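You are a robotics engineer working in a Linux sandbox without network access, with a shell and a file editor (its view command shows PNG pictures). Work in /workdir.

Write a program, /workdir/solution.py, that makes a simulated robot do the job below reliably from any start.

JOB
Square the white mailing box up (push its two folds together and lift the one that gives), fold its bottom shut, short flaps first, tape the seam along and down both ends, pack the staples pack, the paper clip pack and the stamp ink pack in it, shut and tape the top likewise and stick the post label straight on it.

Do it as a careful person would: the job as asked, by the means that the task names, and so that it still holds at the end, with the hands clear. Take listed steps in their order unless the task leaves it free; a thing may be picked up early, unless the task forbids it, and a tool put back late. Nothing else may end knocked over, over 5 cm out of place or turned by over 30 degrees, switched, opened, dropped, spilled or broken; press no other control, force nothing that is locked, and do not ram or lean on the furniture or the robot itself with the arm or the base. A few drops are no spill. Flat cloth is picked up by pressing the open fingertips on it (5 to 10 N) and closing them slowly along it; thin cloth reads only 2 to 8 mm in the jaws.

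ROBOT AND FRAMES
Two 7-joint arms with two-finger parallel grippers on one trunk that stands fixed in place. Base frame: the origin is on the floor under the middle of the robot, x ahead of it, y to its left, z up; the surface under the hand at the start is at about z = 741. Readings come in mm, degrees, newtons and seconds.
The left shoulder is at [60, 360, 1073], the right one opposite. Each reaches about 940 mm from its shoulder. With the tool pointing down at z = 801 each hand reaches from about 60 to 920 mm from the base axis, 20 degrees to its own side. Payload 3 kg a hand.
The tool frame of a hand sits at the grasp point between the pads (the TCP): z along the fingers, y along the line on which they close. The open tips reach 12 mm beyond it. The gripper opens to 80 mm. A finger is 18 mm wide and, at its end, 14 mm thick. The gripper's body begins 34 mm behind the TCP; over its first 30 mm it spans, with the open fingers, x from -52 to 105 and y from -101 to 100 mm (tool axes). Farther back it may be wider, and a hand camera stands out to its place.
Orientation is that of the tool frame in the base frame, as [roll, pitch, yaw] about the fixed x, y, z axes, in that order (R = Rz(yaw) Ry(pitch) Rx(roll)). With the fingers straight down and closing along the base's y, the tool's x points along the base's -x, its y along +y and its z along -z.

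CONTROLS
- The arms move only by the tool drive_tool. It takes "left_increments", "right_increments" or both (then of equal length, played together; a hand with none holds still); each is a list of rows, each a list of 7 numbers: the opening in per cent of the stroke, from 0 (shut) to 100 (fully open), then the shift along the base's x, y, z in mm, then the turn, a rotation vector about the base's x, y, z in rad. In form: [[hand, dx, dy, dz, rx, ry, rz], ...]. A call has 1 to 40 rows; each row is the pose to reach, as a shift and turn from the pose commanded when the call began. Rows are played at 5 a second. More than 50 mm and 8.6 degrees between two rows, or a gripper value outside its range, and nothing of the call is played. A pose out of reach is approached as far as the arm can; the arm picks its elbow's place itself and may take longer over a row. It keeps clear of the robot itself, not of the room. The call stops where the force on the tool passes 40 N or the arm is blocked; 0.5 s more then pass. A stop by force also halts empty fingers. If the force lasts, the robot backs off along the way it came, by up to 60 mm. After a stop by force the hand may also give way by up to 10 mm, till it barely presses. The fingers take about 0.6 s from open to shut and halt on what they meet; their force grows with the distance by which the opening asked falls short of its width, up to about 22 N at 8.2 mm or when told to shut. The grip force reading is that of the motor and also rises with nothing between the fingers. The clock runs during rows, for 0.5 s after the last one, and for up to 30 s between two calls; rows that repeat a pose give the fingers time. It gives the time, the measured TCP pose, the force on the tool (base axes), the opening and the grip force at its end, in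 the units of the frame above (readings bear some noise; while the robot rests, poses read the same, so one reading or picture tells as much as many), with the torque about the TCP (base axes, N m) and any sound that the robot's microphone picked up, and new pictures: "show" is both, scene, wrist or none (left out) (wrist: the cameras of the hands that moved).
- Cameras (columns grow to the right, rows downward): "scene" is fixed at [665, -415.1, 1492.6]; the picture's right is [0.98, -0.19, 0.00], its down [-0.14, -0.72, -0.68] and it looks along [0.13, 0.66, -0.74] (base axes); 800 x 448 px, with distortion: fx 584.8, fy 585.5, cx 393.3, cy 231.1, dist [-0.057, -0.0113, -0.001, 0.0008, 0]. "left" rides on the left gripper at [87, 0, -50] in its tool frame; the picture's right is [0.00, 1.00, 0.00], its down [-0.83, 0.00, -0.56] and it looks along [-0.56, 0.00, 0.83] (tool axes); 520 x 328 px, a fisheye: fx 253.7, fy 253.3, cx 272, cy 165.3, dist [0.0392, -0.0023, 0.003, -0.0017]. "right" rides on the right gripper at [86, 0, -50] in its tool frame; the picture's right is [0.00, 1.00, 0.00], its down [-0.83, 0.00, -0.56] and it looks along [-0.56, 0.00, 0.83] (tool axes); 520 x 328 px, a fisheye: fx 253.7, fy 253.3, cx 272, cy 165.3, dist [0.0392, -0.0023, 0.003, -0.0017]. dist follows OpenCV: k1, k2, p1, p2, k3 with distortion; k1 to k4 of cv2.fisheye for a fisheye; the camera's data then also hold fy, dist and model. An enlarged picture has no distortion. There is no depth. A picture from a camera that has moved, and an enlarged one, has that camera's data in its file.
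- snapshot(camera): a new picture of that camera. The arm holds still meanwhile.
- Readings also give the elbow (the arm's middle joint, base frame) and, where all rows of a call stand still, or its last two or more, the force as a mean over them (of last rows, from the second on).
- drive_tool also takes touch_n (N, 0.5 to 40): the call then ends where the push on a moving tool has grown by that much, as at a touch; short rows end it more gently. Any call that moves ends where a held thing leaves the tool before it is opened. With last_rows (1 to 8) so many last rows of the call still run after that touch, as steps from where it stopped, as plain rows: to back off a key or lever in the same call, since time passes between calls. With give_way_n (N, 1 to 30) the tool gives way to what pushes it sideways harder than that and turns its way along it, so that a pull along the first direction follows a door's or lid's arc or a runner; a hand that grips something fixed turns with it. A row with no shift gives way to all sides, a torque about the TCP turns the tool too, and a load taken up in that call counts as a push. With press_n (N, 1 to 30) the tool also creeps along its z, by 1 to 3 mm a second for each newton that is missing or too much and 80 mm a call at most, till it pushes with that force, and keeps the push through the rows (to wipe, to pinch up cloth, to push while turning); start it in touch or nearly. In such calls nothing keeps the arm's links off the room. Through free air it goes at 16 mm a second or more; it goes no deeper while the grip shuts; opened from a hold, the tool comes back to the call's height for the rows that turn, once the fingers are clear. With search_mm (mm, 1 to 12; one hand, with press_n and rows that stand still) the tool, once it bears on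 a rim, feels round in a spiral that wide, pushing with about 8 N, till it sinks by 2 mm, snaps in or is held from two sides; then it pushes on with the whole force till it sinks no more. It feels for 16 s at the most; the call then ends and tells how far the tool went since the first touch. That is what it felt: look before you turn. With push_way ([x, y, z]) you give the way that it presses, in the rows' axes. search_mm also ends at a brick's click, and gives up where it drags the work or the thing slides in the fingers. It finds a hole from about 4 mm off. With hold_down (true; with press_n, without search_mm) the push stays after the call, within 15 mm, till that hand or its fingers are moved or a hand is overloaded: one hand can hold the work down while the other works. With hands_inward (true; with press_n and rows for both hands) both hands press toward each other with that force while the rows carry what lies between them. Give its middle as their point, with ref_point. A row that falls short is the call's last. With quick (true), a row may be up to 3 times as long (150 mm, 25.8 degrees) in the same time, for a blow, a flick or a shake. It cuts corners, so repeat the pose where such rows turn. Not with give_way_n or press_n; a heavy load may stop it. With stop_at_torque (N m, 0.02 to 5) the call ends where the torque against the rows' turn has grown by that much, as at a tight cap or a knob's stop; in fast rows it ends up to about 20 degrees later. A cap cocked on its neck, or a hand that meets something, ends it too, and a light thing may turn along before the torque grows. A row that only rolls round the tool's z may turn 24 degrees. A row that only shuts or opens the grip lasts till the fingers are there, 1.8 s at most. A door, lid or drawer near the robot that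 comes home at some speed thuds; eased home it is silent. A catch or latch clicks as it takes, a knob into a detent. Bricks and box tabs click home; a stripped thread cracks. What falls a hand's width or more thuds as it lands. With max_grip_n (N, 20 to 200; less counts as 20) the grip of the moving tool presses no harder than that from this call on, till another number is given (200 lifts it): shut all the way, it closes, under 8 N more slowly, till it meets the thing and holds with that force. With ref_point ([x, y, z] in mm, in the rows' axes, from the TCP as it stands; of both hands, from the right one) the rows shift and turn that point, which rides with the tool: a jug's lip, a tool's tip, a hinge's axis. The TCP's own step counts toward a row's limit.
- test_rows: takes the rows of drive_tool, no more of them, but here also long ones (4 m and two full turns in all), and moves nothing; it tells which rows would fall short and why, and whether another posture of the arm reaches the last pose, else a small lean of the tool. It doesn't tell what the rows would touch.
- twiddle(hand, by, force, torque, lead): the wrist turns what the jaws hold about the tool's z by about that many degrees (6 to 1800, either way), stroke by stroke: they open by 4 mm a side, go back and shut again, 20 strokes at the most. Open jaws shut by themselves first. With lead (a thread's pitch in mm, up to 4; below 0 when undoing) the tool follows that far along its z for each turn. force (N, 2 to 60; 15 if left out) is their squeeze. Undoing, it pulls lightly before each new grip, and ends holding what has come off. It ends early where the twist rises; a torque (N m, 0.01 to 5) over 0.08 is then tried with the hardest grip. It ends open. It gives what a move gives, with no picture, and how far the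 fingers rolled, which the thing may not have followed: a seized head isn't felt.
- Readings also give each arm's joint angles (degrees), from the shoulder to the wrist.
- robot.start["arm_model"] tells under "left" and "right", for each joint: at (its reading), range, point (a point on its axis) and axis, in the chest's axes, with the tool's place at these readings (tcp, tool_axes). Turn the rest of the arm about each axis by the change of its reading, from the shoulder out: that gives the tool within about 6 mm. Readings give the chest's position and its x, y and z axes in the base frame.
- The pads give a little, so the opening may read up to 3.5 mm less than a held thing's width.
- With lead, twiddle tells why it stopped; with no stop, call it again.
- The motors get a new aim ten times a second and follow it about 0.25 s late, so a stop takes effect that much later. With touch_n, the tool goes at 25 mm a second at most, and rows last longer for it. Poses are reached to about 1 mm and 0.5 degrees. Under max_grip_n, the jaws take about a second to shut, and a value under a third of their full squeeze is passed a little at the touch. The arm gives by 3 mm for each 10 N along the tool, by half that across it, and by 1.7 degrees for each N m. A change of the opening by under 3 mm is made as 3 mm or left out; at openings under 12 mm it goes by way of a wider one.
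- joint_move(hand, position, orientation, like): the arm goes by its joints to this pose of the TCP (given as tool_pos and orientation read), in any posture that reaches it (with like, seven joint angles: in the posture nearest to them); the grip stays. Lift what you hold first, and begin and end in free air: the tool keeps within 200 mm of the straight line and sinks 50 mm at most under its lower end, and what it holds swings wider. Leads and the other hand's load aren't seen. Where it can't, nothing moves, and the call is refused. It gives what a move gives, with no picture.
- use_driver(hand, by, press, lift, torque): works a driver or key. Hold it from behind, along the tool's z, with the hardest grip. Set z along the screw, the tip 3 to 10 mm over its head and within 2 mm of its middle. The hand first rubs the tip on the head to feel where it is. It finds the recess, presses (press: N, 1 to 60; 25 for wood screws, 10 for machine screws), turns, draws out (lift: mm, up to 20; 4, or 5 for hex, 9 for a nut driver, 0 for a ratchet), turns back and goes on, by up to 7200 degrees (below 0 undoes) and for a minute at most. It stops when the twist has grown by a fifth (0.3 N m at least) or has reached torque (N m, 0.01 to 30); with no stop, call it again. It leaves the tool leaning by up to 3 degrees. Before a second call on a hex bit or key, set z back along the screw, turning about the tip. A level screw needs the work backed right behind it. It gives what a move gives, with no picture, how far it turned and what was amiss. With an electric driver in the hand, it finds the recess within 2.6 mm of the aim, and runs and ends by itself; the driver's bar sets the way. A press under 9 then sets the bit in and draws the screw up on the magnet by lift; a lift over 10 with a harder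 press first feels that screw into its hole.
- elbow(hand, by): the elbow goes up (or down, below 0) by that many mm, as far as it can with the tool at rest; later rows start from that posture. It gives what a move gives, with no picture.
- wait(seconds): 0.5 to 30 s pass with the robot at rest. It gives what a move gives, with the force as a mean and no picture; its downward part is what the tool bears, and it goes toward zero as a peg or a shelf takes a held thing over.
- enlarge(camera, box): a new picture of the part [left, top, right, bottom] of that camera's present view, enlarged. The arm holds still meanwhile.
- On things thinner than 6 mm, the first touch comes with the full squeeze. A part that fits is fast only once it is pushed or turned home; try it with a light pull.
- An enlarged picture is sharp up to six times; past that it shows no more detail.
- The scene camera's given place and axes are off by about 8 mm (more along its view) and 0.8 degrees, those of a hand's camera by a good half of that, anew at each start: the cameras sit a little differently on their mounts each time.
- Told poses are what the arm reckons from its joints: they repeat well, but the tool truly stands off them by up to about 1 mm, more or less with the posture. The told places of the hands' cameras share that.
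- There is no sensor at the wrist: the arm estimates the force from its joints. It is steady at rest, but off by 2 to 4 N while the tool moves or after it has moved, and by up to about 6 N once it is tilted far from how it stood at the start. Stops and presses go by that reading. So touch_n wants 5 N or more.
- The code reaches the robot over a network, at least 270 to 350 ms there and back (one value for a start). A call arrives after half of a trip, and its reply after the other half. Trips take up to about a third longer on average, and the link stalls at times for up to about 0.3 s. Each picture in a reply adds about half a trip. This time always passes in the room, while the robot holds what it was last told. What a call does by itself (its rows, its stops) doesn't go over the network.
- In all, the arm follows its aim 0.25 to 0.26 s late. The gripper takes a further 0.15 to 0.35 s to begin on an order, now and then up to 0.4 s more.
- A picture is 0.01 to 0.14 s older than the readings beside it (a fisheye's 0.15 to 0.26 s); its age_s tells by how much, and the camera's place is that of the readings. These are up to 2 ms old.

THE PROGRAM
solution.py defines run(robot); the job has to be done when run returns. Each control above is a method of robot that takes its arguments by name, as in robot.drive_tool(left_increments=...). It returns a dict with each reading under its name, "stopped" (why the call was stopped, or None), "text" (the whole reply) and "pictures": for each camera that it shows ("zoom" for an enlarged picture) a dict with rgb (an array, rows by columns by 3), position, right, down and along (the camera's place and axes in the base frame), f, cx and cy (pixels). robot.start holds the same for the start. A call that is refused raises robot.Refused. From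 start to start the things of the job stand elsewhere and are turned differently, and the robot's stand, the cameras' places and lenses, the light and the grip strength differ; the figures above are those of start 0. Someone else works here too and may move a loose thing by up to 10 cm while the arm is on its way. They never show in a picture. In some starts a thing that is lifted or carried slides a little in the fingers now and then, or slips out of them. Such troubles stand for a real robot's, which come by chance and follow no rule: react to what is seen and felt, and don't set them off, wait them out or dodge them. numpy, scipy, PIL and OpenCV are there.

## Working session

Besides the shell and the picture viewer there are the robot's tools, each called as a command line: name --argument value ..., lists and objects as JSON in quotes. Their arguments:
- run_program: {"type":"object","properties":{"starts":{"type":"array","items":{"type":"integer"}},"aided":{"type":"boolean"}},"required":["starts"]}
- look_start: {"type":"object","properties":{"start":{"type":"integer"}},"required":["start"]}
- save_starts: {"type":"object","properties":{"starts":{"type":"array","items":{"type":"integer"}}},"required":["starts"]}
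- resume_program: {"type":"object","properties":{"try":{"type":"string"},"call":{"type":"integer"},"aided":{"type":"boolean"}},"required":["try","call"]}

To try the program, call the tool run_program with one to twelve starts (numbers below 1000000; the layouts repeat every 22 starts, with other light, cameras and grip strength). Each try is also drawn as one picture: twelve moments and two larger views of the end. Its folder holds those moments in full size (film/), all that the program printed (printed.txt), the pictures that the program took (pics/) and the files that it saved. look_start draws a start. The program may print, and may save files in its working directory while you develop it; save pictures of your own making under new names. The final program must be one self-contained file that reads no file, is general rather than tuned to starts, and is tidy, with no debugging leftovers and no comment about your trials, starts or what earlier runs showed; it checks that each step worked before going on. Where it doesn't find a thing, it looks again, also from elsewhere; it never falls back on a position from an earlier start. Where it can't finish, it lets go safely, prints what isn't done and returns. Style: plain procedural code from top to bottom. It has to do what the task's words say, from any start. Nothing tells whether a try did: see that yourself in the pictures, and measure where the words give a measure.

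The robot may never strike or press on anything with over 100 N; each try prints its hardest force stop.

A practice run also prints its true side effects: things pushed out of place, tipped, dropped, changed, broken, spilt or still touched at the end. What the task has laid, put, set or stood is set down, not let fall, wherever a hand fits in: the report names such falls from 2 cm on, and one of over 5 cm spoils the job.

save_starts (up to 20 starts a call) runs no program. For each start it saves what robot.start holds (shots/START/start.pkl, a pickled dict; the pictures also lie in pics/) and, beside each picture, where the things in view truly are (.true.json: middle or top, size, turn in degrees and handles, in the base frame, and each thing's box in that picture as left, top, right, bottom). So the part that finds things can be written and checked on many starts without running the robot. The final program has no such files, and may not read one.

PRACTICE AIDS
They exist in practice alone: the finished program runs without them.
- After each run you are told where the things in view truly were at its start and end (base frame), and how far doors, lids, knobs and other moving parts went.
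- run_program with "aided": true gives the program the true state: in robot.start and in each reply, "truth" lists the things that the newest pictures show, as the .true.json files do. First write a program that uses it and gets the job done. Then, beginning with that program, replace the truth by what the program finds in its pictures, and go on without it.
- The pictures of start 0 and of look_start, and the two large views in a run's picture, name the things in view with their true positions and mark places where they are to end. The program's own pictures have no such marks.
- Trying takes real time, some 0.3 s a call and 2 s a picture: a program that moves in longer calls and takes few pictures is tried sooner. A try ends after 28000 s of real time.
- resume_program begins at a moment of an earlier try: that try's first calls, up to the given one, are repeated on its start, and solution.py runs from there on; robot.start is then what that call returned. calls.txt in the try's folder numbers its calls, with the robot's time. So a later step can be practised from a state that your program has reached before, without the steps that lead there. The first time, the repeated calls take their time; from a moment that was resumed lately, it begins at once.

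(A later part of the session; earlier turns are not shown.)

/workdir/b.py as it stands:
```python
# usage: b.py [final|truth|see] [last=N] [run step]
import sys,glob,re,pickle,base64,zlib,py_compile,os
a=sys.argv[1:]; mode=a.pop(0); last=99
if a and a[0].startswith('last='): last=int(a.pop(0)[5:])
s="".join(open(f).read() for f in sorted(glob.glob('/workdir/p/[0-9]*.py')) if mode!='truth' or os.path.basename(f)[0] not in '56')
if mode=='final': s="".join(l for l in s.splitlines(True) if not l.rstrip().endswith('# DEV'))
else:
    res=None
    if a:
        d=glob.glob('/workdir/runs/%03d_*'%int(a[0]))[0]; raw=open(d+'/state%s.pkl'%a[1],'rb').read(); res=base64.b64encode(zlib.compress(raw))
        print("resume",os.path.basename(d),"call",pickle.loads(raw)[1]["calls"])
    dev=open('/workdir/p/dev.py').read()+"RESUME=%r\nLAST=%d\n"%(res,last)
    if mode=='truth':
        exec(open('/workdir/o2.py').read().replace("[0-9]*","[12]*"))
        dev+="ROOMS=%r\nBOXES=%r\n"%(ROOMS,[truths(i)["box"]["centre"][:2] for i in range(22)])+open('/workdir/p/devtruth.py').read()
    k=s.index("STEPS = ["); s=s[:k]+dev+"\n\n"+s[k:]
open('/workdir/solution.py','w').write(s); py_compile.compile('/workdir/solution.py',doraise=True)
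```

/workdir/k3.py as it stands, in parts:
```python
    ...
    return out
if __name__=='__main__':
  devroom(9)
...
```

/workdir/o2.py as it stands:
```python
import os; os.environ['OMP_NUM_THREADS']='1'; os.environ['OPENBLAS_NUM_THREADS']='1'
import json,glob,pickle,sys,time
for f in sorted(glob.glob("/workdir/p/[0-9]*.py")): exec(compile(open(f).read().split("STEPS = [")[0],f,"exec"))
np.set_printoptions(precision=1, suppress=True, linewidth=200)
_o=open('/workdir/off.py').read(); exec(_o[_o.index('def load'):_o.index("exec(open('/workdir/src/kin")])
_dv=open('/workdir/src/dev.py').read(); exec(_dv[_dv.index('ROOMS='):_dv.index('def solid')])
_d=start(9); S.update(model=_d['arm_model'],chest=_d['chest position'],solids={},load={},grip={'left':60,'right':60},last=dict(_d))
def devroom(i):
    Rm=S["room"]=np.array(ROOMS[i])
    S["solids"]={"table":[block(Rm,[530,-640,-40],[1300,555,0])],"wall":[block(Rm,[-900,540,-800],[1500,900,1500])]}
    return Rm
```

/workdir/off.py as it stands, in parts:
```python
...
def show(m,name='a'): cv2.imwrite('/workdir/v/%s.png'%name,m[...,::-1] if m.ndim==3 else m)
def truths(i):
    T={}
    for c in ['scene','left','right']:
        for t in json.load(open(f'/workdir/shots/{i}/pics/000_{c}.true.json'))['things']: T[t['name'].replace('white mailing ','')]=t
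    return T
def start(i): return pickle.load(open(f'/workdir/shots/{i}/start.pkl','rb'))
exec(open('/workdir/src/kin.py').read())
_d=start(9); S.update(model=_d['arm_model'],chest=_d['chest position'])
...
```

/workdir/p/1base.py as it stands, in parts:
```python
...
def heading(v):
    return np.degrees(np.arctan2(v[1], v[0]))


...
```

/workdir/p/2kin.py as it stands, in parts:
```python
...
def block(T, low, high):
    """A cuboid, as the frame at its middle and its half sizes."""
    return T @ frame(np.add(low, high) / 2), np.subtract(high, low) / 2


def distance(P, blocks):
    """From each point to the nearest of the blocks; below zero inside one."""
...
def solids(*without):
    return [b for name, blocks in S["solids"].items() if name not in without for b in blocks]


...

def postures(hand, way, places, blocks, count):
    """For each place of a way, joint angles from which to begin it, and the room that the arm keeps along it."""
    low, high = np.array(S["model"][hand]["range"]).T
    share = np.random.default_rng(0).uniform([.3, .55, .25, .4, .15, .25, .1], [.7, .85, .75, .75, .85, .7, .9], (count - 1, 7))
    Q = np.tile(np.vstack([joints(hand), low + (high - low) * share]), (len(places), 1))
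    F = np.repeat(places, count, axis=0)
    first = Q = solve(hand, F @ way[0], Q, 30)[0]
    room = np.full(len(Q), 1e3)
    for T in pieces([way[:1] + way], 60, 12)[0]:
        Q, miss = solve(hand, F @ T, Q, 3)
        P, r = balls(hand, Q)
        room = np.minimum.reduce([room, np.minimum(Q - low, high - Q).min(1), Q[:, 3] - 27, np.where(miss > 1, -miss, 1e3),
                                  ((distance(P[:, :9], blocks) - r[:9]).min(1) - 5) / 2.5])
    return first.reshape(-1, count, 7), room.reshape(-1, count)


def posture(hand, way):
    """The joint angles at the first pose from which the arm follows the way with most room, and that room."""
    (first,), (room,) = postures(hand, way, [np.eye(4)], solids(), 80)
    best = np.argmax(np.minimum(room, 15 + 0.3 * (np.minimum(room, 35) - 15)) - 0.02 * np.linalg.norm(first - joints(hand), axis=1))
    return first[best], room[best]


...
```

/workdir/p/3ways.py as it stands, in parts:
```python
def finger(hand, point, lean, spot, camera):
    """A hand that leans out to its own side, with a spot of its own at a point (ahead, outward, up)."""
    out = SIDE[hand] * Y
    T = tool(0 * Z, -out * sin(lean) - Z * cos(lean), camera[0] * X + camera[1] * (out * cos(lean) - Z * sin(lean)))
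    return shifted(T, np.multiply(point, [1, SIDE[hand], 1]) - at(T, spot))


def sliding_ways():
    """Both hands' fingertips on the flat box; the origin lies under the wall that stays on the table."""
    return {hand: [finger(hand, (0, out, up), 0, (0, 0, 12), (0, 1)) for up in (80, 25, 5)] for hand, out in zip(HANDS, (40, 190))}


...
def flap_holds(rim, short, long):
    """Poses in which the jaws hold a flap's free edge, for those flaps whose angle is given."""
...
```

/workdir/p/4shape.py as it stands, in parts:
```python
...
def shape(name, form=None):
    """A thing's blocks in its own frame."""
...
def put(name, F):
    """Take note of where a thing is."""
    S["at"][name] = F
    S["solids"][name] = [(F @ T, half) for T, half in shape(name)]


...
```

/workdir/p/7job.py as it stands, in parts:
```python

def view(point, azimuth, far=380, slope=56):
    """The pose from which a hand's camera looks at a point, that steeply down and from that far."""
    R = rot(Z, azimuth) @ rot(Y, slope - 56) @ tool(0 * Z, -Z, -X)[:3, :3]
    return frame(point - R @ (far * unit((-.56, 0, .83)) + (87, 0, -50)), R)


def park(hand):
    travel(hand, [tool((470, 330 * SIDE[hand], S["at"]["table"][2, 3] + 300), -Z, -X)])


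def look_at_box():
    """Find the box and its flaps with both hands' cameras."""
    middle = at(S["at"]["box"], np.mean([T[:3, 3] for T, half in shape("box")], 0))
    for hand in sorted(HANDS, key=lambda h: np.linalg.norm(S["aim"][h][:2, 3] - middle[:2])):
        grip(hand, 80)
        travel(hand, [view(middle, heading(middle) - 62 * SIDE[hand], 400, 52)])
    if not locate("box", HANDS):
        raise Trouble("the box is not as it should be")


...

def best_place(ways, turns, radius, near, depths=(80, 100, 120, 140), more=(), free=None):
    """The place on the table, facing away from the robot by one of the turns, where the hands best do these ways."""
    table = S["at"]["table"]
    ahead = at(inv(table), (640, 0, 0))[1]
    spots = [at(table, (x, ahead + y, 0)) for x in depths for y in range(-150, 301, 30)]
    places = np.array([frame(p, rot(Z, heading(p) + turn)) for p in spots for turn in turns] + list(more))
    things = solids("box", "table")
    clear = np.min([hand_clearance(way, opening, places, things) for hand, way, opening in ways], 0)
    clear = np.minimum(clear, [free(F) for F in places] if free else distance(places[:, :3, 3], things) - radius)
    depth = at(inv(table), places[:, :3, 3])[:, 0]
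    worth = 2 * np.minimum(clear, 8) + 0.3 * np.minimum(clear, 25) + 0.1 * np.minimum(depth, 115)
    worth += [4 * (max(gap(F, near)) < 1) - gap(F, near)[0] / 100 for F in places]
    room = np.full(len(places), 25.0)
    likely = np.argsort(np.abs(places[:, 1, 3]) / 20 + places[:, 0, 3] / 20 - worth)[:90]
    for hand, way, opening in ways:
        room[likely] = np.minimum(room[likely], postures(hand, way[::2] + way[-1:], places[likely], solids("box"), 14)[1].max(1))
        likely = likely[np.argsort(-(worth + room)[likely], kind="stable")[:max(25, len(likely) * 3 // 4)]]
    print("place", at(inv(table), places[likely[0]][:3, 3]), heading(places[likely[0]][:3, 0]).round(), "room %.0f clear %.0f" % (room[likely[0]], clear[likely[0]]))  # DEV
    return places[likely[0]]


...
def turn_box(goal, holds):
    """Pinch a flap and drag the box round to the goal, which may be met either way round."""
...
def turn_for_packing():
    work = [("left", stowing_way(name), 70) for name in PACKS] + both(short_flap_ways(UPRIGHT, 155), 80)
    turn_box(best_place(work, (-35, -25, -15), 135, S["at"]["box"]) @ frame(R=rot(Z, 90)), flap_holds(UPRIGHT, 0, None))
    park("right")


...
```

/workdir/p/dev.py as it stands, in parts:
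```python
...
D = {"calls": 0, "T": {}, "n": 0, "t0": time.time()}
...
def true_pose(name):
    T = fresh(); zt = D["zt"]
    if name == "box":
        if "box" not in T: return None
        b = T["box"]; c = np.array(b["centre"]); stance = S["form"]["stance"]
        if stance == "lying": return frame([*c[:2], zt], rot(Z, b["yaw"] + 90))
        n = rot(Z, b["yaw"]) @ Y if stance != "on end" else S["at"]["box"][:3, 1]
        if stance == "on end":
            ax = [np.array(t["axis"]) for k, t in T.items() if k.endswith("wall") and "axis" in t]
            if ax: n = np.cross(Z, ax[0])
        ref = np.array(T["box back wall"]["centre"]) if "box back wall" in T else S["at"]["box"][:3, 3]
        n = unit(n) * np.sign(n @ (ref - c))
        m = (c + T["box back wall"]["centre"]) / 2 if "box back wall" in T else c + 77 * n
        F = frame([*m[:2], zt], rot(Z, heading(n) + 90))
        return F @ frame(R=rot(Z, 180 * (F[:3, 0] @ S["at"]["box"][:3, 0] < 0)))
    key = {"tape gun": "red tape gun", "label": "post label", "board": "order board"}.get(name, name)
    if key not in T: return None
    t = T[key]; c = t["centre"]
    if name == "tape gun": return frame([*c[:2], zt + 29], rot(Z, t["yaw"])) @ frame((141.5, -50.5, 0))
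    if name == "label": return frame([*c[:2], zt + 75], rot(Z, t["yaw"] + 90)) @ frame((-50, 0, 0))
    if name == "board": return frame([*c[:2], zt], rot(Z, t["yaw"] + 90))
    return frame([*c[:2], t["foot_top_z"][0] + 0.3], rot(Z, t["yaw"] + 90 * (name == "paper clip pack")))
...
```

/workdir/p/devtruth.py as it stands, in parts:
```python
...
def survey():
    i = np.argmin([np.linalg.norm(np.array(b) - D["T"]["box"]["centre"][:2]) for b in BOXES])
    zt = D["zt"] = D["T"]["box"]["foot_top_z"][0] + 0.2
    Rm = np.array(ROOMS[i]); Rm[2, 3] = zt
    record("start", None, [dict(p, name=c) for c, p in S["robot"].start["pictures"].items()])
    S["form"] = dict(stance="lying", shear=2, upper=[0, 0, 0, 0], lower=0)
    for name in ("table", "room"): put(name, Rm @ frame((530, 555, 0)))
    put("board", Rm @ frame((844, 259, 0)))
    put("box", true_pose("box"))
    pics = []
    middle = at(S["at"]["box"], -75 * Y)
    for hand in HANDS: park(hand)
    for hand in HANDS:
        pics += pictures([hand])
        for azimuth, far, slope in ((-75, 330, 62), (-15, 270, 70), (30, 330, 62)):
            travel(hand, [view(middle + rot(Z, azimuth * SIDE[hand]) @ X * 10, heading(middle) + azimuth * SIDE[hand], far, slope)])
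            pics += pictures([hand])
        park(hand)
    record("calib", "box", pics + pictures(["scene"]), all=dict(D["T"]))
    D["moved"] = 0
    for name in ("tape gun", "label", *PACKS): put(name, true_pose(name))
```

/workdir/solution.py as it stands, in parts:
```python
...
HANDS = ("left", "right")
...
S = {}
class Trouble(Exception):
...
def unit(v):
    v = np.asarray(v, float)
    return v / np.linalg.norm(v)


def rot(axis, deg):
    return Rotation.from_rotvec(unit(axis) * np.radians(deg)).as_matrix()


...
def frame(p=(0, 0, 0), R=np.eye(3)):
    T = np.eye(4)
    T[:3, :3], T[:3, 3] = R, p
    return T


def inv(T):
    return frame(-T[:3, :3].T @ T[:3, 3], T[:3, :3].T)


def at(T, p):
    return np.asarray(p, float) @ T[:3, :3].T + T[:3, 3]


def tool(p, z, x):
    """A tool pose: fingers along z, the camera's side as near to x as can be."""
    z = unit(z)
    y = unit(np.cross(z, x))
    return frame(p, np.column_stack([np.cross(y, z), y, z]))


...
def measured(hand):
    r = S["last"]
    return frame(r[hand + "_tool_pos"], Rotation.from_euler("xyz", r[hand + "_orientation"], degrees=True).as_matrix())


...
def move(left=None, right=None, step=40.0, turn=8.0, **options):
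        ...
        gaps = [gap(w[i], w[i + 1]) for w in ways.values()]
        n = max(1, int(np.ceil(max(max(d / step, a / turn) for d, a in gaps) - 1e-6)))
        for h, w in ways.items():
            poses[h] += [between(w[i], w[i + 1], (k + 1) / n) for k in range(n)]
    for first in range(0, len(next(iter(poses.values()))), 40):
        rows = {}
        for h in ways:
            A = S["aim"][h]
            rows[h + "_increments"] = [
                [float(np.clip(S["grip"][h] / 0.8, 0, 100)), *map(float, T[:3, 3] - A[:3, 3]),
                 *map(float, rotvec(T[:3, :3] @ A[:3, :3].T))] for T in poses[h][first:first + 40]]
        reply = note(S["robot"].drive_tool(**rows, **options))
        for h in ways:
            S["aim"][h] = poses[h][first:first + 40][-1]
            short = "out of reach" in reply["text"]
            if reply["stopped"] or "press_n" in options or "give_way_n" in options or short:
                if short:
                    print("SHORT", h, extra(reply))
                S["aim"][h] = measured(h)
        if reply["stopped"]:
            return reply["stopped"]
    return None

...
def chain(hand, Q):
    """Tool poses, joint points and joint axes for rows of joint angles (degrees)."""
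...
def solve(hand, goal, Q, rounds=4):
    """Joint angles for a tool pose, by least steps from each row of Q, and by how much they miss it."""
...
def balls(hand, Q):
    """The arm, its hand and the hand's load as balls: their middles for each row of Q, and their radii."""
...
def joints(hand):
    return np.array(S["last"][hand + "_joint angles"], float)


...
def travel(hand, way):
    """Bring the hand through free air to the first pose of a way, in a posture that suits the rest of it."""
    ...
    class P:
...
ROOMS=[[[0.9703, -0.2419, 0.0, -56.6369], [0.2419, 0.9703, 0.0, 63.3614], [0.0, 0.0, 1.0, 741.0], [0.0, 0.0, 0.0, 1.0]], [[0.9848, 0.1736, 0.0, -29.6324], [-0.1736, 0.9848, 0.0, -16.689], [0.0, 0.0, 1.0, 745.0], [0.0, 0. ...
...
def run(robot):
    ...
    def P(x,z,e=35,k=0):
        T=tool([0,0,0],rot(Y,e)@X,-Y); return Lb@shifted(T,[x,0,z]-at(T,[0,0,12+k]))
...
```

run_program --starts '[9]' --aided true

```text
start 9: the program ran to its end; ended at 61 s after 37 calls; force stops 0; side effects: ct label is still touched; picture: runs/051_start9/film.png
truly, at the start (base frame, mm): white mailing box middle [712.0, 3.0, 740.0], turned -101.0 degrees; staples pack middle [779.0, 320.0, 764.0], turned -85.0 degrees; white mailing box inside top [669.0, 11.0, 817.0], turned -101.0 degrees; paper clip pack middle [869.0, 321.0, 762.0], turned -95.0 degrees; stamp ink pack middle [826.0, 226.0, 765.0], turned -1.0 degrees; post label middle [850.0, -333.0, 814.0], turned -92.0 degrees; white mailing box back bottom flap middle [597.0, -127.0, 750.0], turned to 0.0 degrees (shut 90.0, open 0.0); white mailing box back wall middle [684.0, -144.0, 750.0], turned to 178.0 degrees (shut 90.0, open 0.0); red tape gun middle [636.0, -424.0, 768.0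], turned -84.0 degrees; white mailing box back top flap middle [771.0, -161.0, 750.0], turned to 0.0 degrees (shut 90.0, open 0.0); white mailing box left bottom flap middle [636.0, 54.0, 747.0], turned to 0.0 degrees (shut 90.0, open 0.0); white mailing box front bottom flap middle [625.0, 20.0, 740.0], turned to 0.0 degrees (shut 90.0, open 0.0); label feeder middle [883.0, -334.0, 776.0], turned -92.0 degrees; white mailing box left wall middle [719.0, 37.0, 747.0], turned to 2.0 degrees (shut 90.0, open 0.0); order board middle [825.0, 281.0, 743.0], turned -89.0 degrees
truly, at the end (base frame, mm): white mailing box middle [712.0, 3.0, 740.0], turned -101.0 degrees; staples pack middle [779.0, 320.0, 764.0], turned -85.0 degrees; white mailing box inside top [669.0, 11.0, 817.0], turned -101.0 degrees; paper clip pack middle [869.0, 321.0, 762.0], turned -95.0 degrees; stamp ink pack middle [826.0, 226.0, 765.0], turned -1.0 degrees; post label middle [610.0, 39.0, 917.0], turned -64.0 degrees; white mailing box left wall middle [719.0, 37.0, 747.0], turned to 2.0 degrees (shut 90.0, open 0.0); white mailing box left top flap middle [803.0, 21.0, 747.0], turned to 0.0 degrees (shut 90.0, open 0.0); white mailing box left bottom flap middle [636.0, 54.0, 747.0], turned to 0.0 degrees (shut 90.0, open 0.0); white mailing box front top flap middle [800.0, -14.0, 740.0], turned to 0.0 degrees (shut 90.0, open 0.0); white mailing box front bottom flap middle [625.0, 20.0, 740.0], turned to 0.0 degrees (shut 90.0, open 0.0); white mailing box back wall middle [684.0, -144.0, 750.0], turned to 178.0 degrees (shut 90.0, open 0.0); white mailing box back top flap middle [771.0, -161.0, 750.0], turned to 0.0 degrees (shut 90.0, open 0.0); white mailing box back bottom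 flap middle [597.0, -127.0, 750.0], turned to 0.0 degrees (shut 90.0, open 0.0); order board middle [825.0, 281.0, 743.0], turned -89.0 degrees; mailing box leaflet middle [1045.0, -42.0, 871.0], turned -88.0 degrees
truly, parts that move: white mailing box back bottom flap turns from 90 (shut) to 0 (open) degrees: 0 at the start, 0 to 0 on the way, 0 at the end; white mailing box back wall turns from 90 (shut) to 0 (open) degrees: 178 at the start, 178 to 178 on the way, 178 at the end; white mailing box back top flap turns from 90 (shut) to 0 (open) degrees: 0 at the start, 0 to 0 on the way, 0 at the end; white mailing box left bottom flap turns from 90 (shut) to 0 (open) degrees: 0 at the start, 0 to 0 on the way, 0 at the end; white mailing box front bottom flap turns from 90 (shut) to 0 (open) degrees: 0 at the start, 0 to 0 on the way, 0 at the end; white mailing box left wall turns from 90 (shut) to 0 (open) degrees: 2 at the start, 2 to 2 on the way, 2 at the end; white mailing box front top flap turns from 90 (shut) to 0 (open) degrees: 0 at the start, 0 to 0 on the way, 0 at the end; white mailing box left top flap turns from 90 (shut) to 0 (open) degrees: 0 at the start, 0 to 0 on the way, 0 at the end
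travel right [ -52.    54.8   56.9  108.4 -142.4   29.8   15.4] room 14
route [[   7.3   -2.5    4.8  124.6    0.2   57.8   11.9]
 [ -54.7   44.7   59.9  110.2 -129.6   25.2    9.5]] free 29 ends 29
shut [ 0.5  0.7 -1.3] [-1.4 -0.4 -0.2] 0.2 [53.   0.2  8.7] -92.0 0 [814.0, 833.0] 
up [ 0.4  0.6 -0.6] [-0.5  0.5 -0.8] 0.2 [ 7.   0.5 93.7] -92.0 44 [875.0, 941.0] 
travel right [-23.   43.9  73.5 104.8 -89.6  57.9  -3.6] room 46
down [ 0.1  0.1 -0.5] [-1.8  0.1 -0.6] 0.2 [ -8.   0. -17.] -90.0 57 [859.0, 941.0] 
25 0 56 [-1.2]
25 -20 52 [12.8]
25 -40 40 [18.7]
35 0 54 [11.]
35 -20 50 [28.6]
35 -40 34 [26.5]
42 0 51 [15.]
42 -20 47 [34.7]
42 -40 29 [33.7]
travel left [  -4.    39.8   24.2   82.2   21.8   65.2 -104.7] room 36
press [ 0.9  1.4 -0.2] [-0.6 -0.1 -1. ] 0.2 [ -8.   0. -16.] -90.0 57 [860.0, 942.0] 
open [ 0.8  1.4 -0.5] [-0.6  0.  -1. ] 10.2 [-22.  11. -26.] -70.0 74 [839.0, 944.0] 
4 [ 1.1  1.4 -0.2] [-0.9  0.5 -1. ] 10.2 [-40.   6. -24.] -75.0 98 [839.0, 948.0] 
8 [ 1.1  1.5 -0.4] [-1.1 -0.3 -1. ] 10.2 [-37.   9. -21.] -79.0 87 [840.0, 951.0] 
12 [ 1.2  1.1 -0.3] [-0.5 -0.4 -0.2] 10.2 [-40.   9. -18.] -78.0 88 [843.0, 954.0] 
20 [ 0.8  1.2 -0.2] [-0.5  0.6 -0.7] 10.2 [-34.  13. -10.] -67.0 73 [855.0, 960.0] 
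35 [ 1.   1.1 -0.1] [-0.1  0.6 -0.2] 10.2 [-65.   8.   1.] -93.0 104 [864.0, 971.0]
```

```bash
cd /workdir && python3 - <<'E'
s=open('/workdir/b.py').read()
s=s.replace('[truths(i)["box"]["centre"][:2] for i in range(22)]','[[float(v) for v in start(i)["left_tool_pos"]] for i in range(22)]').replace("a=sys.argv[1:];","open('/workdir/solution.py','w').write('def run(robot): print(\"BUILD FAILED\")\\n'); a=sys.argv[1:];")
open('/workdir/b.py','w').write(s)
s=open('/workdir/p/devtruth.py').read()
s=s.replace('D["T"]["box"]["centre"][:2]) for b in BOXES','S["last"]["left_tool_pos"]) for b in BOXES').replace('D["T"]["box"]["foot_top_z"][0] + 0.2','D["T"]["staples pack"]["foot_top_z"][0] - 8')
open('/workdir/p/devtruth.py','w').write(s)
s=open('/workdir/p/dev.py').read()
s=s.replace('''        if "box" not in T: return None
''','''        if "box" not in T and S["form"]["stance"] == "lying" and "box back wall" in T:
            b = T["box back wall"]; ax = -np.array(b["axis"]); F = frame([*b["centre"][:2], zt], rot(Z, heading(ax)))
            return F @ frame(153 * cos(180 - b["now"]) * Y)
        if "box" not in T: return None
''')
open('/workdir/p/dev.py','w').write(s)
E
python3 -c "
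exec(open('o2.py').read())
for i in range(22):
    T=truths(i); print(i,[k for k in ('box','box back wall','staples pack','box inside') if k not in T],end=' ')
"; python3 b.py truth
```

```text
0 [] 1 [] 2 [] 3 ['box'] 4 [] 5 ['box'] 6 ['box'] 7 ['box'] 8 ['box'] 9 [] 10 ['box'] 11 ['box'] 12 [] 13 [] 14 ['box'] 15 [] 16 ['box'] 17 [] 18 ['box'] 19 [] 20 [] 21 [] 
```

run_program --starts '[9]' --aided true

```text
start 9: the program ran to its end; ended at 14 s after 12 calls; force stops 0; side effects: none; picture: runs/052_start9/film.png
truly, at the start (base frame, mm): white mailing box middle [712.0, 3.0, 740.0], turned -101.0 degrees; staples pack middle [779.0, 320.0, 764.0], turned -85.0 degrees; white mailing box inside top [669.0, 11.0, 817.0], turned -101.0 degrees; paper clip pack middle [869.0, 321.0, 762.0], turned -95.0 degrees; stamp ink pack middle [826.0, 226.0, 765.0], turned -1.0 degrees; post label middle [850.0, -333.0, 814.0], turned -92.0 degrees; white mailing box back bottom flap middle [597.0, -127.0, 750.0], turned to 0.0 degrees (shut 90.0, open 0.0); white mailing box back wall middle [684.0, -144.0, 750.0], turned to 178.0 degrees (shut 90.0, open 0.0); red tape gun middle [636.0, -424.0, 768.0], turned -84.0 degrees; white mailing box back top flap middle [771.0, -161.0, 750.0], turned to 0.0 degrees (shut 90.0, open 0.0); white mailing box left bottom flap middle [636.0, 54.0, 747.0], turned to 0.0 degrees (shut 90.0, open 0.0); white mailing box front bottom flap middle [625.0, 20.0, 740.0], turned to 0.0 degrees (shut 90.0, open 0.0); label feeder middle [883.0, -334.0, 776.0], turned -92.0 degrees; white mailing box left wall middle [719.0, 37.0, 747.0], turned to 2.0 degrees (shut 90.0, open 0.0); order board middle [825.0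, 281.0, 743.0], turned -89.0 degrees
truly, at the end (base frame, mm): staples pack middle [779.0, 320.0, 764.0], turned -85.0 degrees; white mailing box inside top [669.0, 11.0, 817.0], turned -101.0 degrees; paper clip pack middle [869.0, 321.0, 762.0], turned -95.0 degrees; stamp ink pack middle [826.0, 226.0, 765.0], turned -1.0 degrees; post label middle [850.0, -333.0, 814.0], turned -92.0 degrees; white mailing box left wall middle [719.0, 37.0, 747.0], turned to 2.0 degrees (shut 90.0, open 0.0); white mailing box left bottom flap middle [636.0, 54.0, 747.0], turned to 0.0 degrees (shut 90.0, open 0.0); white mailing box front bottom flap middle [625.0, 20.0, 740.0], turned to 0.0 degrees (shut 90.0, open 0.0); white mailing box left top flap middle [803.0, 21.0, 747.0], turned to 0.0 degrees (shut 90.0, open 0.0); white mailing box front top flap middle [800.0, -14.0, 740.0], turned to 0.0 degrees (shut 90.0, open 0.0); white mailing box back wall middle [684.0, -144.0, 750.0], turned to 178.0 degrees (shut 90.0, open 0.0); white mailing box back bottom flap middle [597.0, -127.0, 750.0], turned to 0.0 degrees (shut 90.0, open 0.0); white mailing box back top flap middle [771.0, -161.0, 750.0], turned to 0.0 degrees (shut 90.0, open 0.0); white mailing box right bottom flap middle [594.0, -163.0, 743.0], turned to -0.0 degrees (shut 90.0, open 0.0); red tape gun middle [636.0, -424.0, 768.0], turned -84.0 degrees; mailing box leaflet middle [1045.0, -42.0, 871.0], turned -88.0 degrees
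truly, parts that move: white mailing box back bottom flap turns from 90 (shut) to 0 (open) degrees: 0 at the start, 0 to 0 on the way, 0 at the end; white mailing box back wall turns from 90 (shut) to 0 (open) degrees: 178 at the start, 178 to 178 on the way, 178 at the end; white mailing box back top flap turns from 90 (shut) to 0 (open) degrees: 0 at the start, 0 to 0 on the way, 0 at the end; white mailing box left bottom flap turns from 90 (shut) to 0 (open) degrees: 0 at the start, 0 to 0 on the way, 0 at the end; white mailing box front bottom flap turns from 90 (shut) to 0 (open) degrees: 0 at the start, 0 to 0 on the way, 0 at the end; white mailing box left wall turns from 90 (shut) to 0 (open) degrees: 2 at the start, 2 to 2 on the way, 2 at the end; white mailing box front top flap turns from 90 (shut) to 0 (open) degrees: 0 at the start, 0 to 0 on the way, 0 at the end; white mailing box right bottom flap turns from 90 (shut) to 0 (open) degrees: -0 at the start, -0 to -0 on the way, -0 at the end
== 0 look round call 0 clock 0 real 0 cpu 0
travel left [  2.5 -21.6   1.7 146.3   0.7  55.2   3.6] room 28
travel right [  3.5 -21.6   0.7 146.4   0.3  55.2   4. ] room 28
travel left [ 22.8  41.4  12.5  72.2 -13.4  71.6 -43.5] room 45
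travel left [31.  69.8  8.2 26.8 -4.4 96.6 14. ] room -5
Stopped: the left arm cannot reach its work
Not done: look round; square the box; stand it bottom up; fold the bottom's short flaps; turn it for taping; fold the bottom's long flaps; tape the bottom; turn it over; spread the top's long flaps; turn it for packing; pack the staples pack; pack the paper clip pack; pack the stamp ink pack; fold the top's short flaps; turn it back for taping; fold the top's long flaps; tape the top; stick the label on
  File "solution.py", line 1032, in run
    step(*arguments)
    ~~~~^^^^^^^^^^^^
  File "solution.py", line 1008, in survey
    travel(hand, [view(middle + rot(Z, azimuth * SIDE[hand]) @ X * 10, heading(middle) + azimuth * SIDE[hand], far, slope)])
    ~~~~~~^^^^^^^^^^^^^^^^^^^^^^^^^^^^^^^^^^^^^^^^^^^^^^^^^^^^^^^^^^^^^^^^^^^^^^^^^^^^^^^^^^^^^^^^^^^^^^^^^^^^^^^^^^^^^^^^^^
  File "solution.py", line 337, in travel

at call 9 L [688.2  -7.6 971.7] F[-0.2  1.3  0.4] w80.0 R [ 469.8 -330.1 1038.9] F[ 0.3  0.1 -0.4] w80.0 taken
baw=178
```

```bash
cd /workdir && python3 - <<'E'
s=open('/workdir/p/7job.py').read()
a=s.index("def view("); b=s.index("def park")
s=s[:a]+'''def view(hand, point, azimuth, far, slope):
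    """Bring a hand's camera to look at a point from that far and that steeply, or less steeply if the arm wants it."""
    for down in range(slope, 25, -6):
        R = rot(Z, azimuth) @ rot(Y, down - 56) @ tool(0 * Z, -Z, -X)[:3, :3]
        pose = frame(point - R @ (far * unit((-.56, 0, .83)) + (87, 0, -50)), R)
        if postures(hand, [pose], [np.eye(4)], solids(), 20)[1].max() > 8:
            break
    grip(hand, 80)
    travel(hand, [pose])


'''+s[b:]
s=s.replace('''        grip(hand, 80)
        travel(hand, [view(middle, heading(middle) - 62 * SIDE[hand], 400, 52)])''','''        view(hand, middle, heading(middle) - 62 * SIDE[hand], 400, 52)''')
s=s.replace('''    grip(hand, 80)
    travel(hand, [view(middle, heading(middle - 360 * SIDE[hand] * Y), 300)])''','''    view(hand, middle, heading(middle - 360 * SIDE[hand] * Y), 300, 56)''')
open('/workdir/p/7job.py','w').write(s)
s=open('/workdir/p/devtruth.py').read()
s=s.replace("((-75, 330, 62), (-15, 270, 70), (30, 330, 62))","((-85, 320, 68), (-30, 270, 50), (20, 330, 50))").replace("travel(hand, [view(middle + rot(Z, azimuth * SIDE[hand]) @ X * 10, heading(middle) + azimuth * SIDE[hand], far, slope)])","view(hand, middle + 40 * SIDE[hand] * Y, heading(middle) + azimuth * SIDE[hand], far, slope)")
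open('/workdir/p/devtruth.py','w').write(s)
E
cat > dry.py <<'E'
import os; os.environ['OMP_NUM_THREADS']='1'; os.environ['OPENBLAS_NUM_THREADS']='1'
import sys,io,contextlib,json,glob
exec(compile(open('/workdir/solution.py').read(),'/workdir/solution.py','exec'))
_o=open('/workdir/off.py').read(); exec(_o[_o.index('def truths'):_o.index("exec(open('/workdir/src/kin")])
from multiprocessing import Pool
class Fake:
    class Refused(Exception): pass
    def __init__(s,i):
        s.start=start(i); T=truths(i); s.worst=(99,)
        for k in ("red tape gun","post label"):
            if k not in T:
                t=dict(truths(9)[k]); M=np.array(ROOMS[i])@inv(np.array(ROOMS[9])); T[k]=dict(t,centre=at(M,t["centre"]),yaw=t["yaw"]+heading(M[:3,0]))
        s.start["truth"]=list(T.values()); s.r={k:v for k,v in s.start.items() if k not in("truth",)}; s.r["text"]="snap"
    def set(s,h,q):
        T=chain(h,q)[0][0]; s.r.update({h+"_joint angles":q,h+"_tool_pos":T[:3,3],h+"_orientation":Rotation.from_matrix(T[:3,:3]).as_euler("xyz",degrees=True)})
    def joint_move(s,hand,like,**k): s.set(hand,np.array(like)); s.r["stopped"]=None; return dict(s.r)
    def drive_tool(s,**k):
        s.r["text"]="snap"; s.r["stopped"]=None
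        hs=[h for h in HANDS if h+"_increments" in k]
        for j in range(len(k[hs[0]+"_increments"])):
            for h in hs:
                row=k[h+"_increments"][j]; A=S["aim"][h]; T=frame(A[:3,3]+row[1:4],Rotation.from_rotvec(row[4:]).as_matrix()@A[:3,:3])
                if "touch_n" in k and T[2,3]<D["zt"]+12: s.r["stopped"]="touch"; return dict(s.r)
                q,m=solve(h,T,s.r[h+"_joint angles"],3); s.set(h,q[0])
                if m[0]>3: s.r["text"]="out of reach"
            if j%3==0:
                (P,r),(P2,r2)=[balls(h,s.r[h+"_joint angles"]) for h in HANDS]
                s.worst=min(s.worst,(round((cdist(P[0],P2[0])-r2-r[:,None]).min()),"arms",D["step"]),*[(round((distance(p[0],b)-rr).min()),n,D["step"]) for p,rr in((P,r),(P2,r2)) for n,b in S["solids"].items() if n=="room" or (n in("tape gun","label","staples pack","stamp ink pack") and D["step"] not in (6,10,11,12,16,17))])
        return dict(s.r)
    def wait(s,**k): return dict(s.r)
    def snapshot(s,**k): return dict(s.r)
def record(*a,**k): pass
def locate(*a): return True
def still_there(*a): return True
_grip=grip
def grip(h,mm):
    _grip(h,mm); return mm+4 if mm else 22
def f(i):
    os.chdir('/tmp'); S.clear(); D.clear(); D.update(calls=0,T={},n=0,t0=time.time()); o=io.StringIO(); R=Fake(i); t=time.time()
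    with contextlib.redirect_stdout(o):
        try: run(R)
        except Exception: print("Stopped crash",traceback.format_exc()[-700:].replace("\n"," "))
    o=o.getvalue(); open('/tmp/dry%d.txt'%i,'w').write(o); L=o.split("\n")
    rooms=[int(l.split()[-1]) for l in L if l.startswith("travel")]
    return "%2d calls %d %ds step %d minroom %d worst %s places %s %s"%(i,D["calls"],time.time()-t,D["step"],min(rooms),R.worst," ".join("%s/%s"%(l.split()[-3],l.split()[-1]) for l in L if l.startswith("place")),[l for l in L if l.startswith("Stopped")])
if __name__=="__main__":
    for s in Pool(2).imap(f,[int(a) for a in sys.argv[1:]] or range(22)): print(s,flush=True)
E
python3 b.py truth && python3 dry.py 9 7
```

```text
 9 calls 335 29s step 11 minroom -10 worst (-4, 'arms', 6) places 25/26 25/29 25/28 25/49 ['Stopped: the left arm cannot reach its work']
 7 calls 40 3s step 1 minroom -4 worst (9, 'arms', 0) places 25/28 ['Stopped: the left arm cannot reach its work']/workdir/solution.py:920: UserWarning: Gimbal lock detected. Setting third angle to zero since it is not possible to uniquely determine all angles.
  r = f(**a); take_truth(r)
```

```bash
cd /workdir && grep -v "^route\|^ \[" /tmp/dry9.txt | tail -32 | cut -c1-200;  grep -v "^route\|^ \[" /tmp/dry7.txt | tail -22 | cut -c1-150; grep -c . solution.py; grep "free" /tmp/dry9.txt | awk '{printf "%s/%s ", $(NF-2), $NF}'
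```

```text
travel left [ 18.9  -3.7   1.9 123.7   3.1  56.9 -40.2] room 40
travel right [-14.    2.4  39.8 117.    1.2  58.  -39.6] room 57
travel right [-62.  -45.1  60.1 143.5  41.1  69.1 -28.4] room 31
== 10 pack the staples pack call 303 clock 0 real 27 cpu 27
travel left [ 13.7  22.4 -11.6 104.9   5.5  53.2  -3.2] room 42
hold [10.  10.   7.5  7.5  5.   5.   2.5  2.5]
travel left [  8.9  46.7 -11.8  84.1  36.3  53.5  72.9] room 42
staples pack L [781.4 292.1 778.3] F[0. 0. 0.] w80.0 snap
travel left [  46.4   21.2  -16.9  114.2    6.6   25.7 -176.1] room -1
down L [643.4  27.5 773. ] F[0. 0. 0.] w80.0 snap
staples pack [ 21. 322.  25.] 0
== 11 pack the paper clip pack call 322 clock 0 real 28 cpu 28
travel left [ 30.3  45.5 -39.3  77.3  29.3  67.4 -14.3] room 50
hold [  10.  -210.5    7.5 -155.4    5.  -166.3    2.5 -202.5]
travel left [  -2.3   47.4    5.1   93.1   -7.    13.8 -178.3] room 29
paper clip pack L [856.  322.1 773.3] F[0. 0. 0.] w80.0 snap
travel left [  10.8   25.3   18.6  111.3  -27.8   20.6 -152.3] room -10
Stopped: the left arm cannot reach its work
Not done: pack the paper clip pack; pack the stamp ink pack; fold the top's short flaps; turn it back for taping; fold the top's long flaps; tape the top; stick the label on
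  File "/workdir/solution.py", line 1035, in run
    step(*arguments)
    ~~~~^^^^^^^^^^^^
  File "/workdir/solution.py", line 838, in stow
    way = approach("box", {"left": stowing_way(name, more)}, size - 5, lambda F: facing(F, 90))["left"]
          ~~~~~~~~^^^^^^^^^^^^^^^^^^^^^^^^^^^^^^^^^^^^^^^^^^^^^^^^^^^^^^^^^^^^^^^^^^^^^^^^^^^^^
  File "/workdir/solution.py", line 592, in approach
    travel(hand, placed(before, ways)[hand])
    ~~~~~~^^^^^^^^^^^^^^^^^^^^^^^^^^^^^^^^^^
  File "/workdir/solution.py", line 337, in travel

at call 332 L [825.5 324.8 856.2] F[0. 0. 0.] w80.0 R [ 470. -330. 1039.] F[0. 0. 0.] w80.0 snap

travel right [ 76.3 -53.5 -62.3 141.6 -47.   76.5  41.9] room 32
== 1 square the box call 33 clock 0 real 1 cpu 1
place [ 125.  -529.8    0. ] -18.0 room 25 clear 28
travel right [ 115.7  -62.6 -107.3  117.6  -71.3   63.5  -25. ] room 31
travel left [ 42.4  73.9 -17.2  34.5  17.3  73.1 -78.1] room -4
Stopped: the left arm cannot reach its work
Not done: square the box; stand it bottom up; fold the bottom's short flaps; turn it for taping; fold the bottom's long flaps; tape the bottom; turn i
  File "/workdir/solution.py", line 1035, in run
    step(*arguments)
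    ~~~~^^^^^^^^^^^^
  File "/workdir/solution.py", line 651, in square_box
    slide_flat_box()
    ~~~~~~~~~~~~~~^^
  File "/workdir/solution.py", line 638, in slide_flat_box
    ways = approach("box", sliding_ways(), 60)
  File "/workdir/solution.py", line 592, in approach
    travel(hand, placed(before, ways)[hand])
    ~~~~~~^^^^^^^^^^^^^^^^^^^^^^^^^^^^^^^^^^
  File "/workdir/solution.py", line 337, in travel

at call 37 L [ 470.  330. 1050.] F[0. 0. 0.] w79.9 R [ 628.1 -332.8  842. ] F[0. 0. 0.] w79.9 snap

838
45/45 49/52 29/29 52/52 44/44 57/57 57/57 32/32 52/52 51/52 52/52 51/52 51/52 48/48 52/52 55/59 49/71 
```

```bash
cd /workdir && python3 - <<'E'
s=open('/workdir/p/3ways.py').read()
s=s.replace("finger(hand, (0, out, up), 0, (0, 0, 12), (0, 1)) for up in (80, 25, 5)] for hand, out in zip(HANDS, (40, 190))}","finger(hand, (-70, out, up), 18, TIP, (0, -1)) for up in (80, 25, 5)] for hand, out in zip(HANDS, (70, 215))}")
open('/workdir/p/3ways.py','w').write(s)
s=open('/workdir/p/2kin.py').read()
s=s.replace('''def postures(hand, way, places, blocks, count):
    """For each place of a way, joint angles from which to begin it, and the room that the arm keeps along it."""''','''def postures(hand, way, places, blocks, count, local=()):
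    """For each place of a way (and of local blocks), joint angles to begin with and the room that the arm keeps along it."""''')
s=s.replace('''        room = np.minimum.reduce(''','''        P = P[:, :9]
        apart = np.minimum(distance(P, blocks), distance((P - F[:, None, :3, 3]) @ F[:, :3, :3], local)) - r[:9]
        room = np.minimum.reduce(''').replace("((distance(P[:, :9], blocks) - r[:9]).min(1) - 5) / 2.5","apart.min(1) / 2.5")
s=s.replace("postures(hand, way, [np.eye(4)], solids(), 80)",'postures(hand, way, [np.eye(4)], solids("wings"), 80)')
open('/workdir/p/2kin.py','w').write(s)
s=open('/workdir/p/4shape.py').read()
s=s.replace('''    S["solids"][name] = [(F @ T, half) for T, half in shape(name)]
''','''    blocks = S["solids"][name] = [(F @ T, half) for T, half in shape(name)]
    if name == "box":
        S["solids"]["wings"] = [blocks.pop(3 * i + 1) for i in (2, 0) if S["form"]["upper"][i] < -30]
''')
open('/workdir/p/4shape.py','w').write(s)
s=open('/workdir/p/7job.py').read()
s=s.replace('solids("box", "table")','solids("box", "wings", "table")').replace('solids("box")','solids("box", "wings")')
s=s.replace("more=(), free=None):","more=(), free=None, local=()):").replace('solids("box", "wings"), 14)','solids("box", "wings"), 14, local)')
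s=s.replace('''    turn_box(best_place(work, (-35, -25, -15), 135, S["at"]["box"]) @ frame(R=rot(Z, 90)), flap_holds(UPRIGHT, 0, None))''','''    ends = [block(frame(side * HALF_L * Y), (-HALF_W, -2, 0), (HALF_W, 2, UPRIGHT + FLAP - 4)) for side in (-1, 1)]
    place = best_place(work, (-45, -35, -25, -15), 135, S["at"]["box"], local=ends)
    turn_box(place @ frame(R=rot(Z, 90)), flap_holds(UPRIGHT, 0, None))''')
open('/workdir/p/7job.py','w').write(s)
E
python3 b.py truth && python3 dry.py 2>/dev/null
```

```text
 0 calls 524 40s step 17 minroom 5 worst (-84, 'arms', 1) places 25/29 25/29 25/17 14/44 25/27 []
 1 calls 546 46s step 17 minroom 11 worst (-31, 'label', 1) places 22/8 25/21 11/28 13/41 17/15 []
 2 calls 522 42s step 17 minroom 13 worst (-24, 'arms', 17) places 25/18 25/30 25/18 12/37 25/35 []
 3 calls 524 43s step 17 minroom 13 worst (-26, 'arms', 9) places 25/15 25/27 14/19 13/45 18/27 []
 4 calls 511 42s step 17 minroom 14 worst (-4, 'arms', 6) places 25/19 25/34 25/25 14/46 25/32 []
 5 calls 519 42s step 17 minroom 13 worst (-4, 'arms', 6) places 25/31 25/46 25/24 14/38 25/36 []
 6 calls 520 40s step 17 minroom 14 worst (-63, 'arms', 14) places 21/11 25/23 21/26 13/39 25/22 []
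 7 calls 527 42s step 17 minroom 11 worst (-22, 'arms', 9) places 25/28 25/25 16/19 13/48 17/24 []
 8 calls 526 40s step 17 minroom 14 worst (-19, 'arms', 14) places 25/11 25/25 25/24 14/50 23/49 []
 9 calls 509 42s step 17 minroom 14 worst (-4, 'arms', 6) places 25/26 25/29 25/28 12/50 25/34 []
10 calls 546 49s step 17 minroom 7 worst (-37, 'arms', 1) places 25/4 25/28 25/24 14/51 25/32 []
11 calls 528 48s step 17 minroom 11 worst (-10, 'room', 0) places 25/3 25/18 18/22 14/40 18/27 []
12 calls 521 46s step 17 minroom 14 worst (-5, 'tape gun', 1) places 23/8 25/25 25/24 12/51 25/23 []
13 calls 541 50s step 17 minroom 11 worst (-72, 'arms', 14) places 25/12 25/33 17/22 14/43 19/22 []
14 calls 519 44s step 17 minroom 14 worst (-67, 'arms', 14) places 25/14 25/29 25/31 14/51 25/24 []
15 calls 528 46s step 17 minroom 14 worst (-21, 'arms', 9) places 24/23 25/34 15/22 13/53 20/22 []
16 calls 527 45s step 17 minroom 13 worst (-15, 'arms', 17) places 19/20 25/22 25/17 14/28 25/51 []
17 calls 523 46s step 17 minroom 13 worst (-5, 'tape gun', 1) places 25/12 25/29 23/10 14/35 20/36 []
18 calls 519 42s step 17 minroom 11 worst (-4, 'arms', 6) places 25/18 25/32 20/20 14/47 24/27 []
19 calls 519 41s step 17 minroom 14 worst (-28, 'arms', 9) places 24/15 25/24 20/17 13/50 22/32 []
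20 calls 520 41s step 17 minroom 14 worst (-5, 'tape gun', 1) places 25/9 25/24 19/16 12/47 23/19 []
21 calls 527 44s step 17 minroom 14 worst (-19, 'tape gun', 1) places 16/12 25/25 24/20 14/41 25/33 []
```

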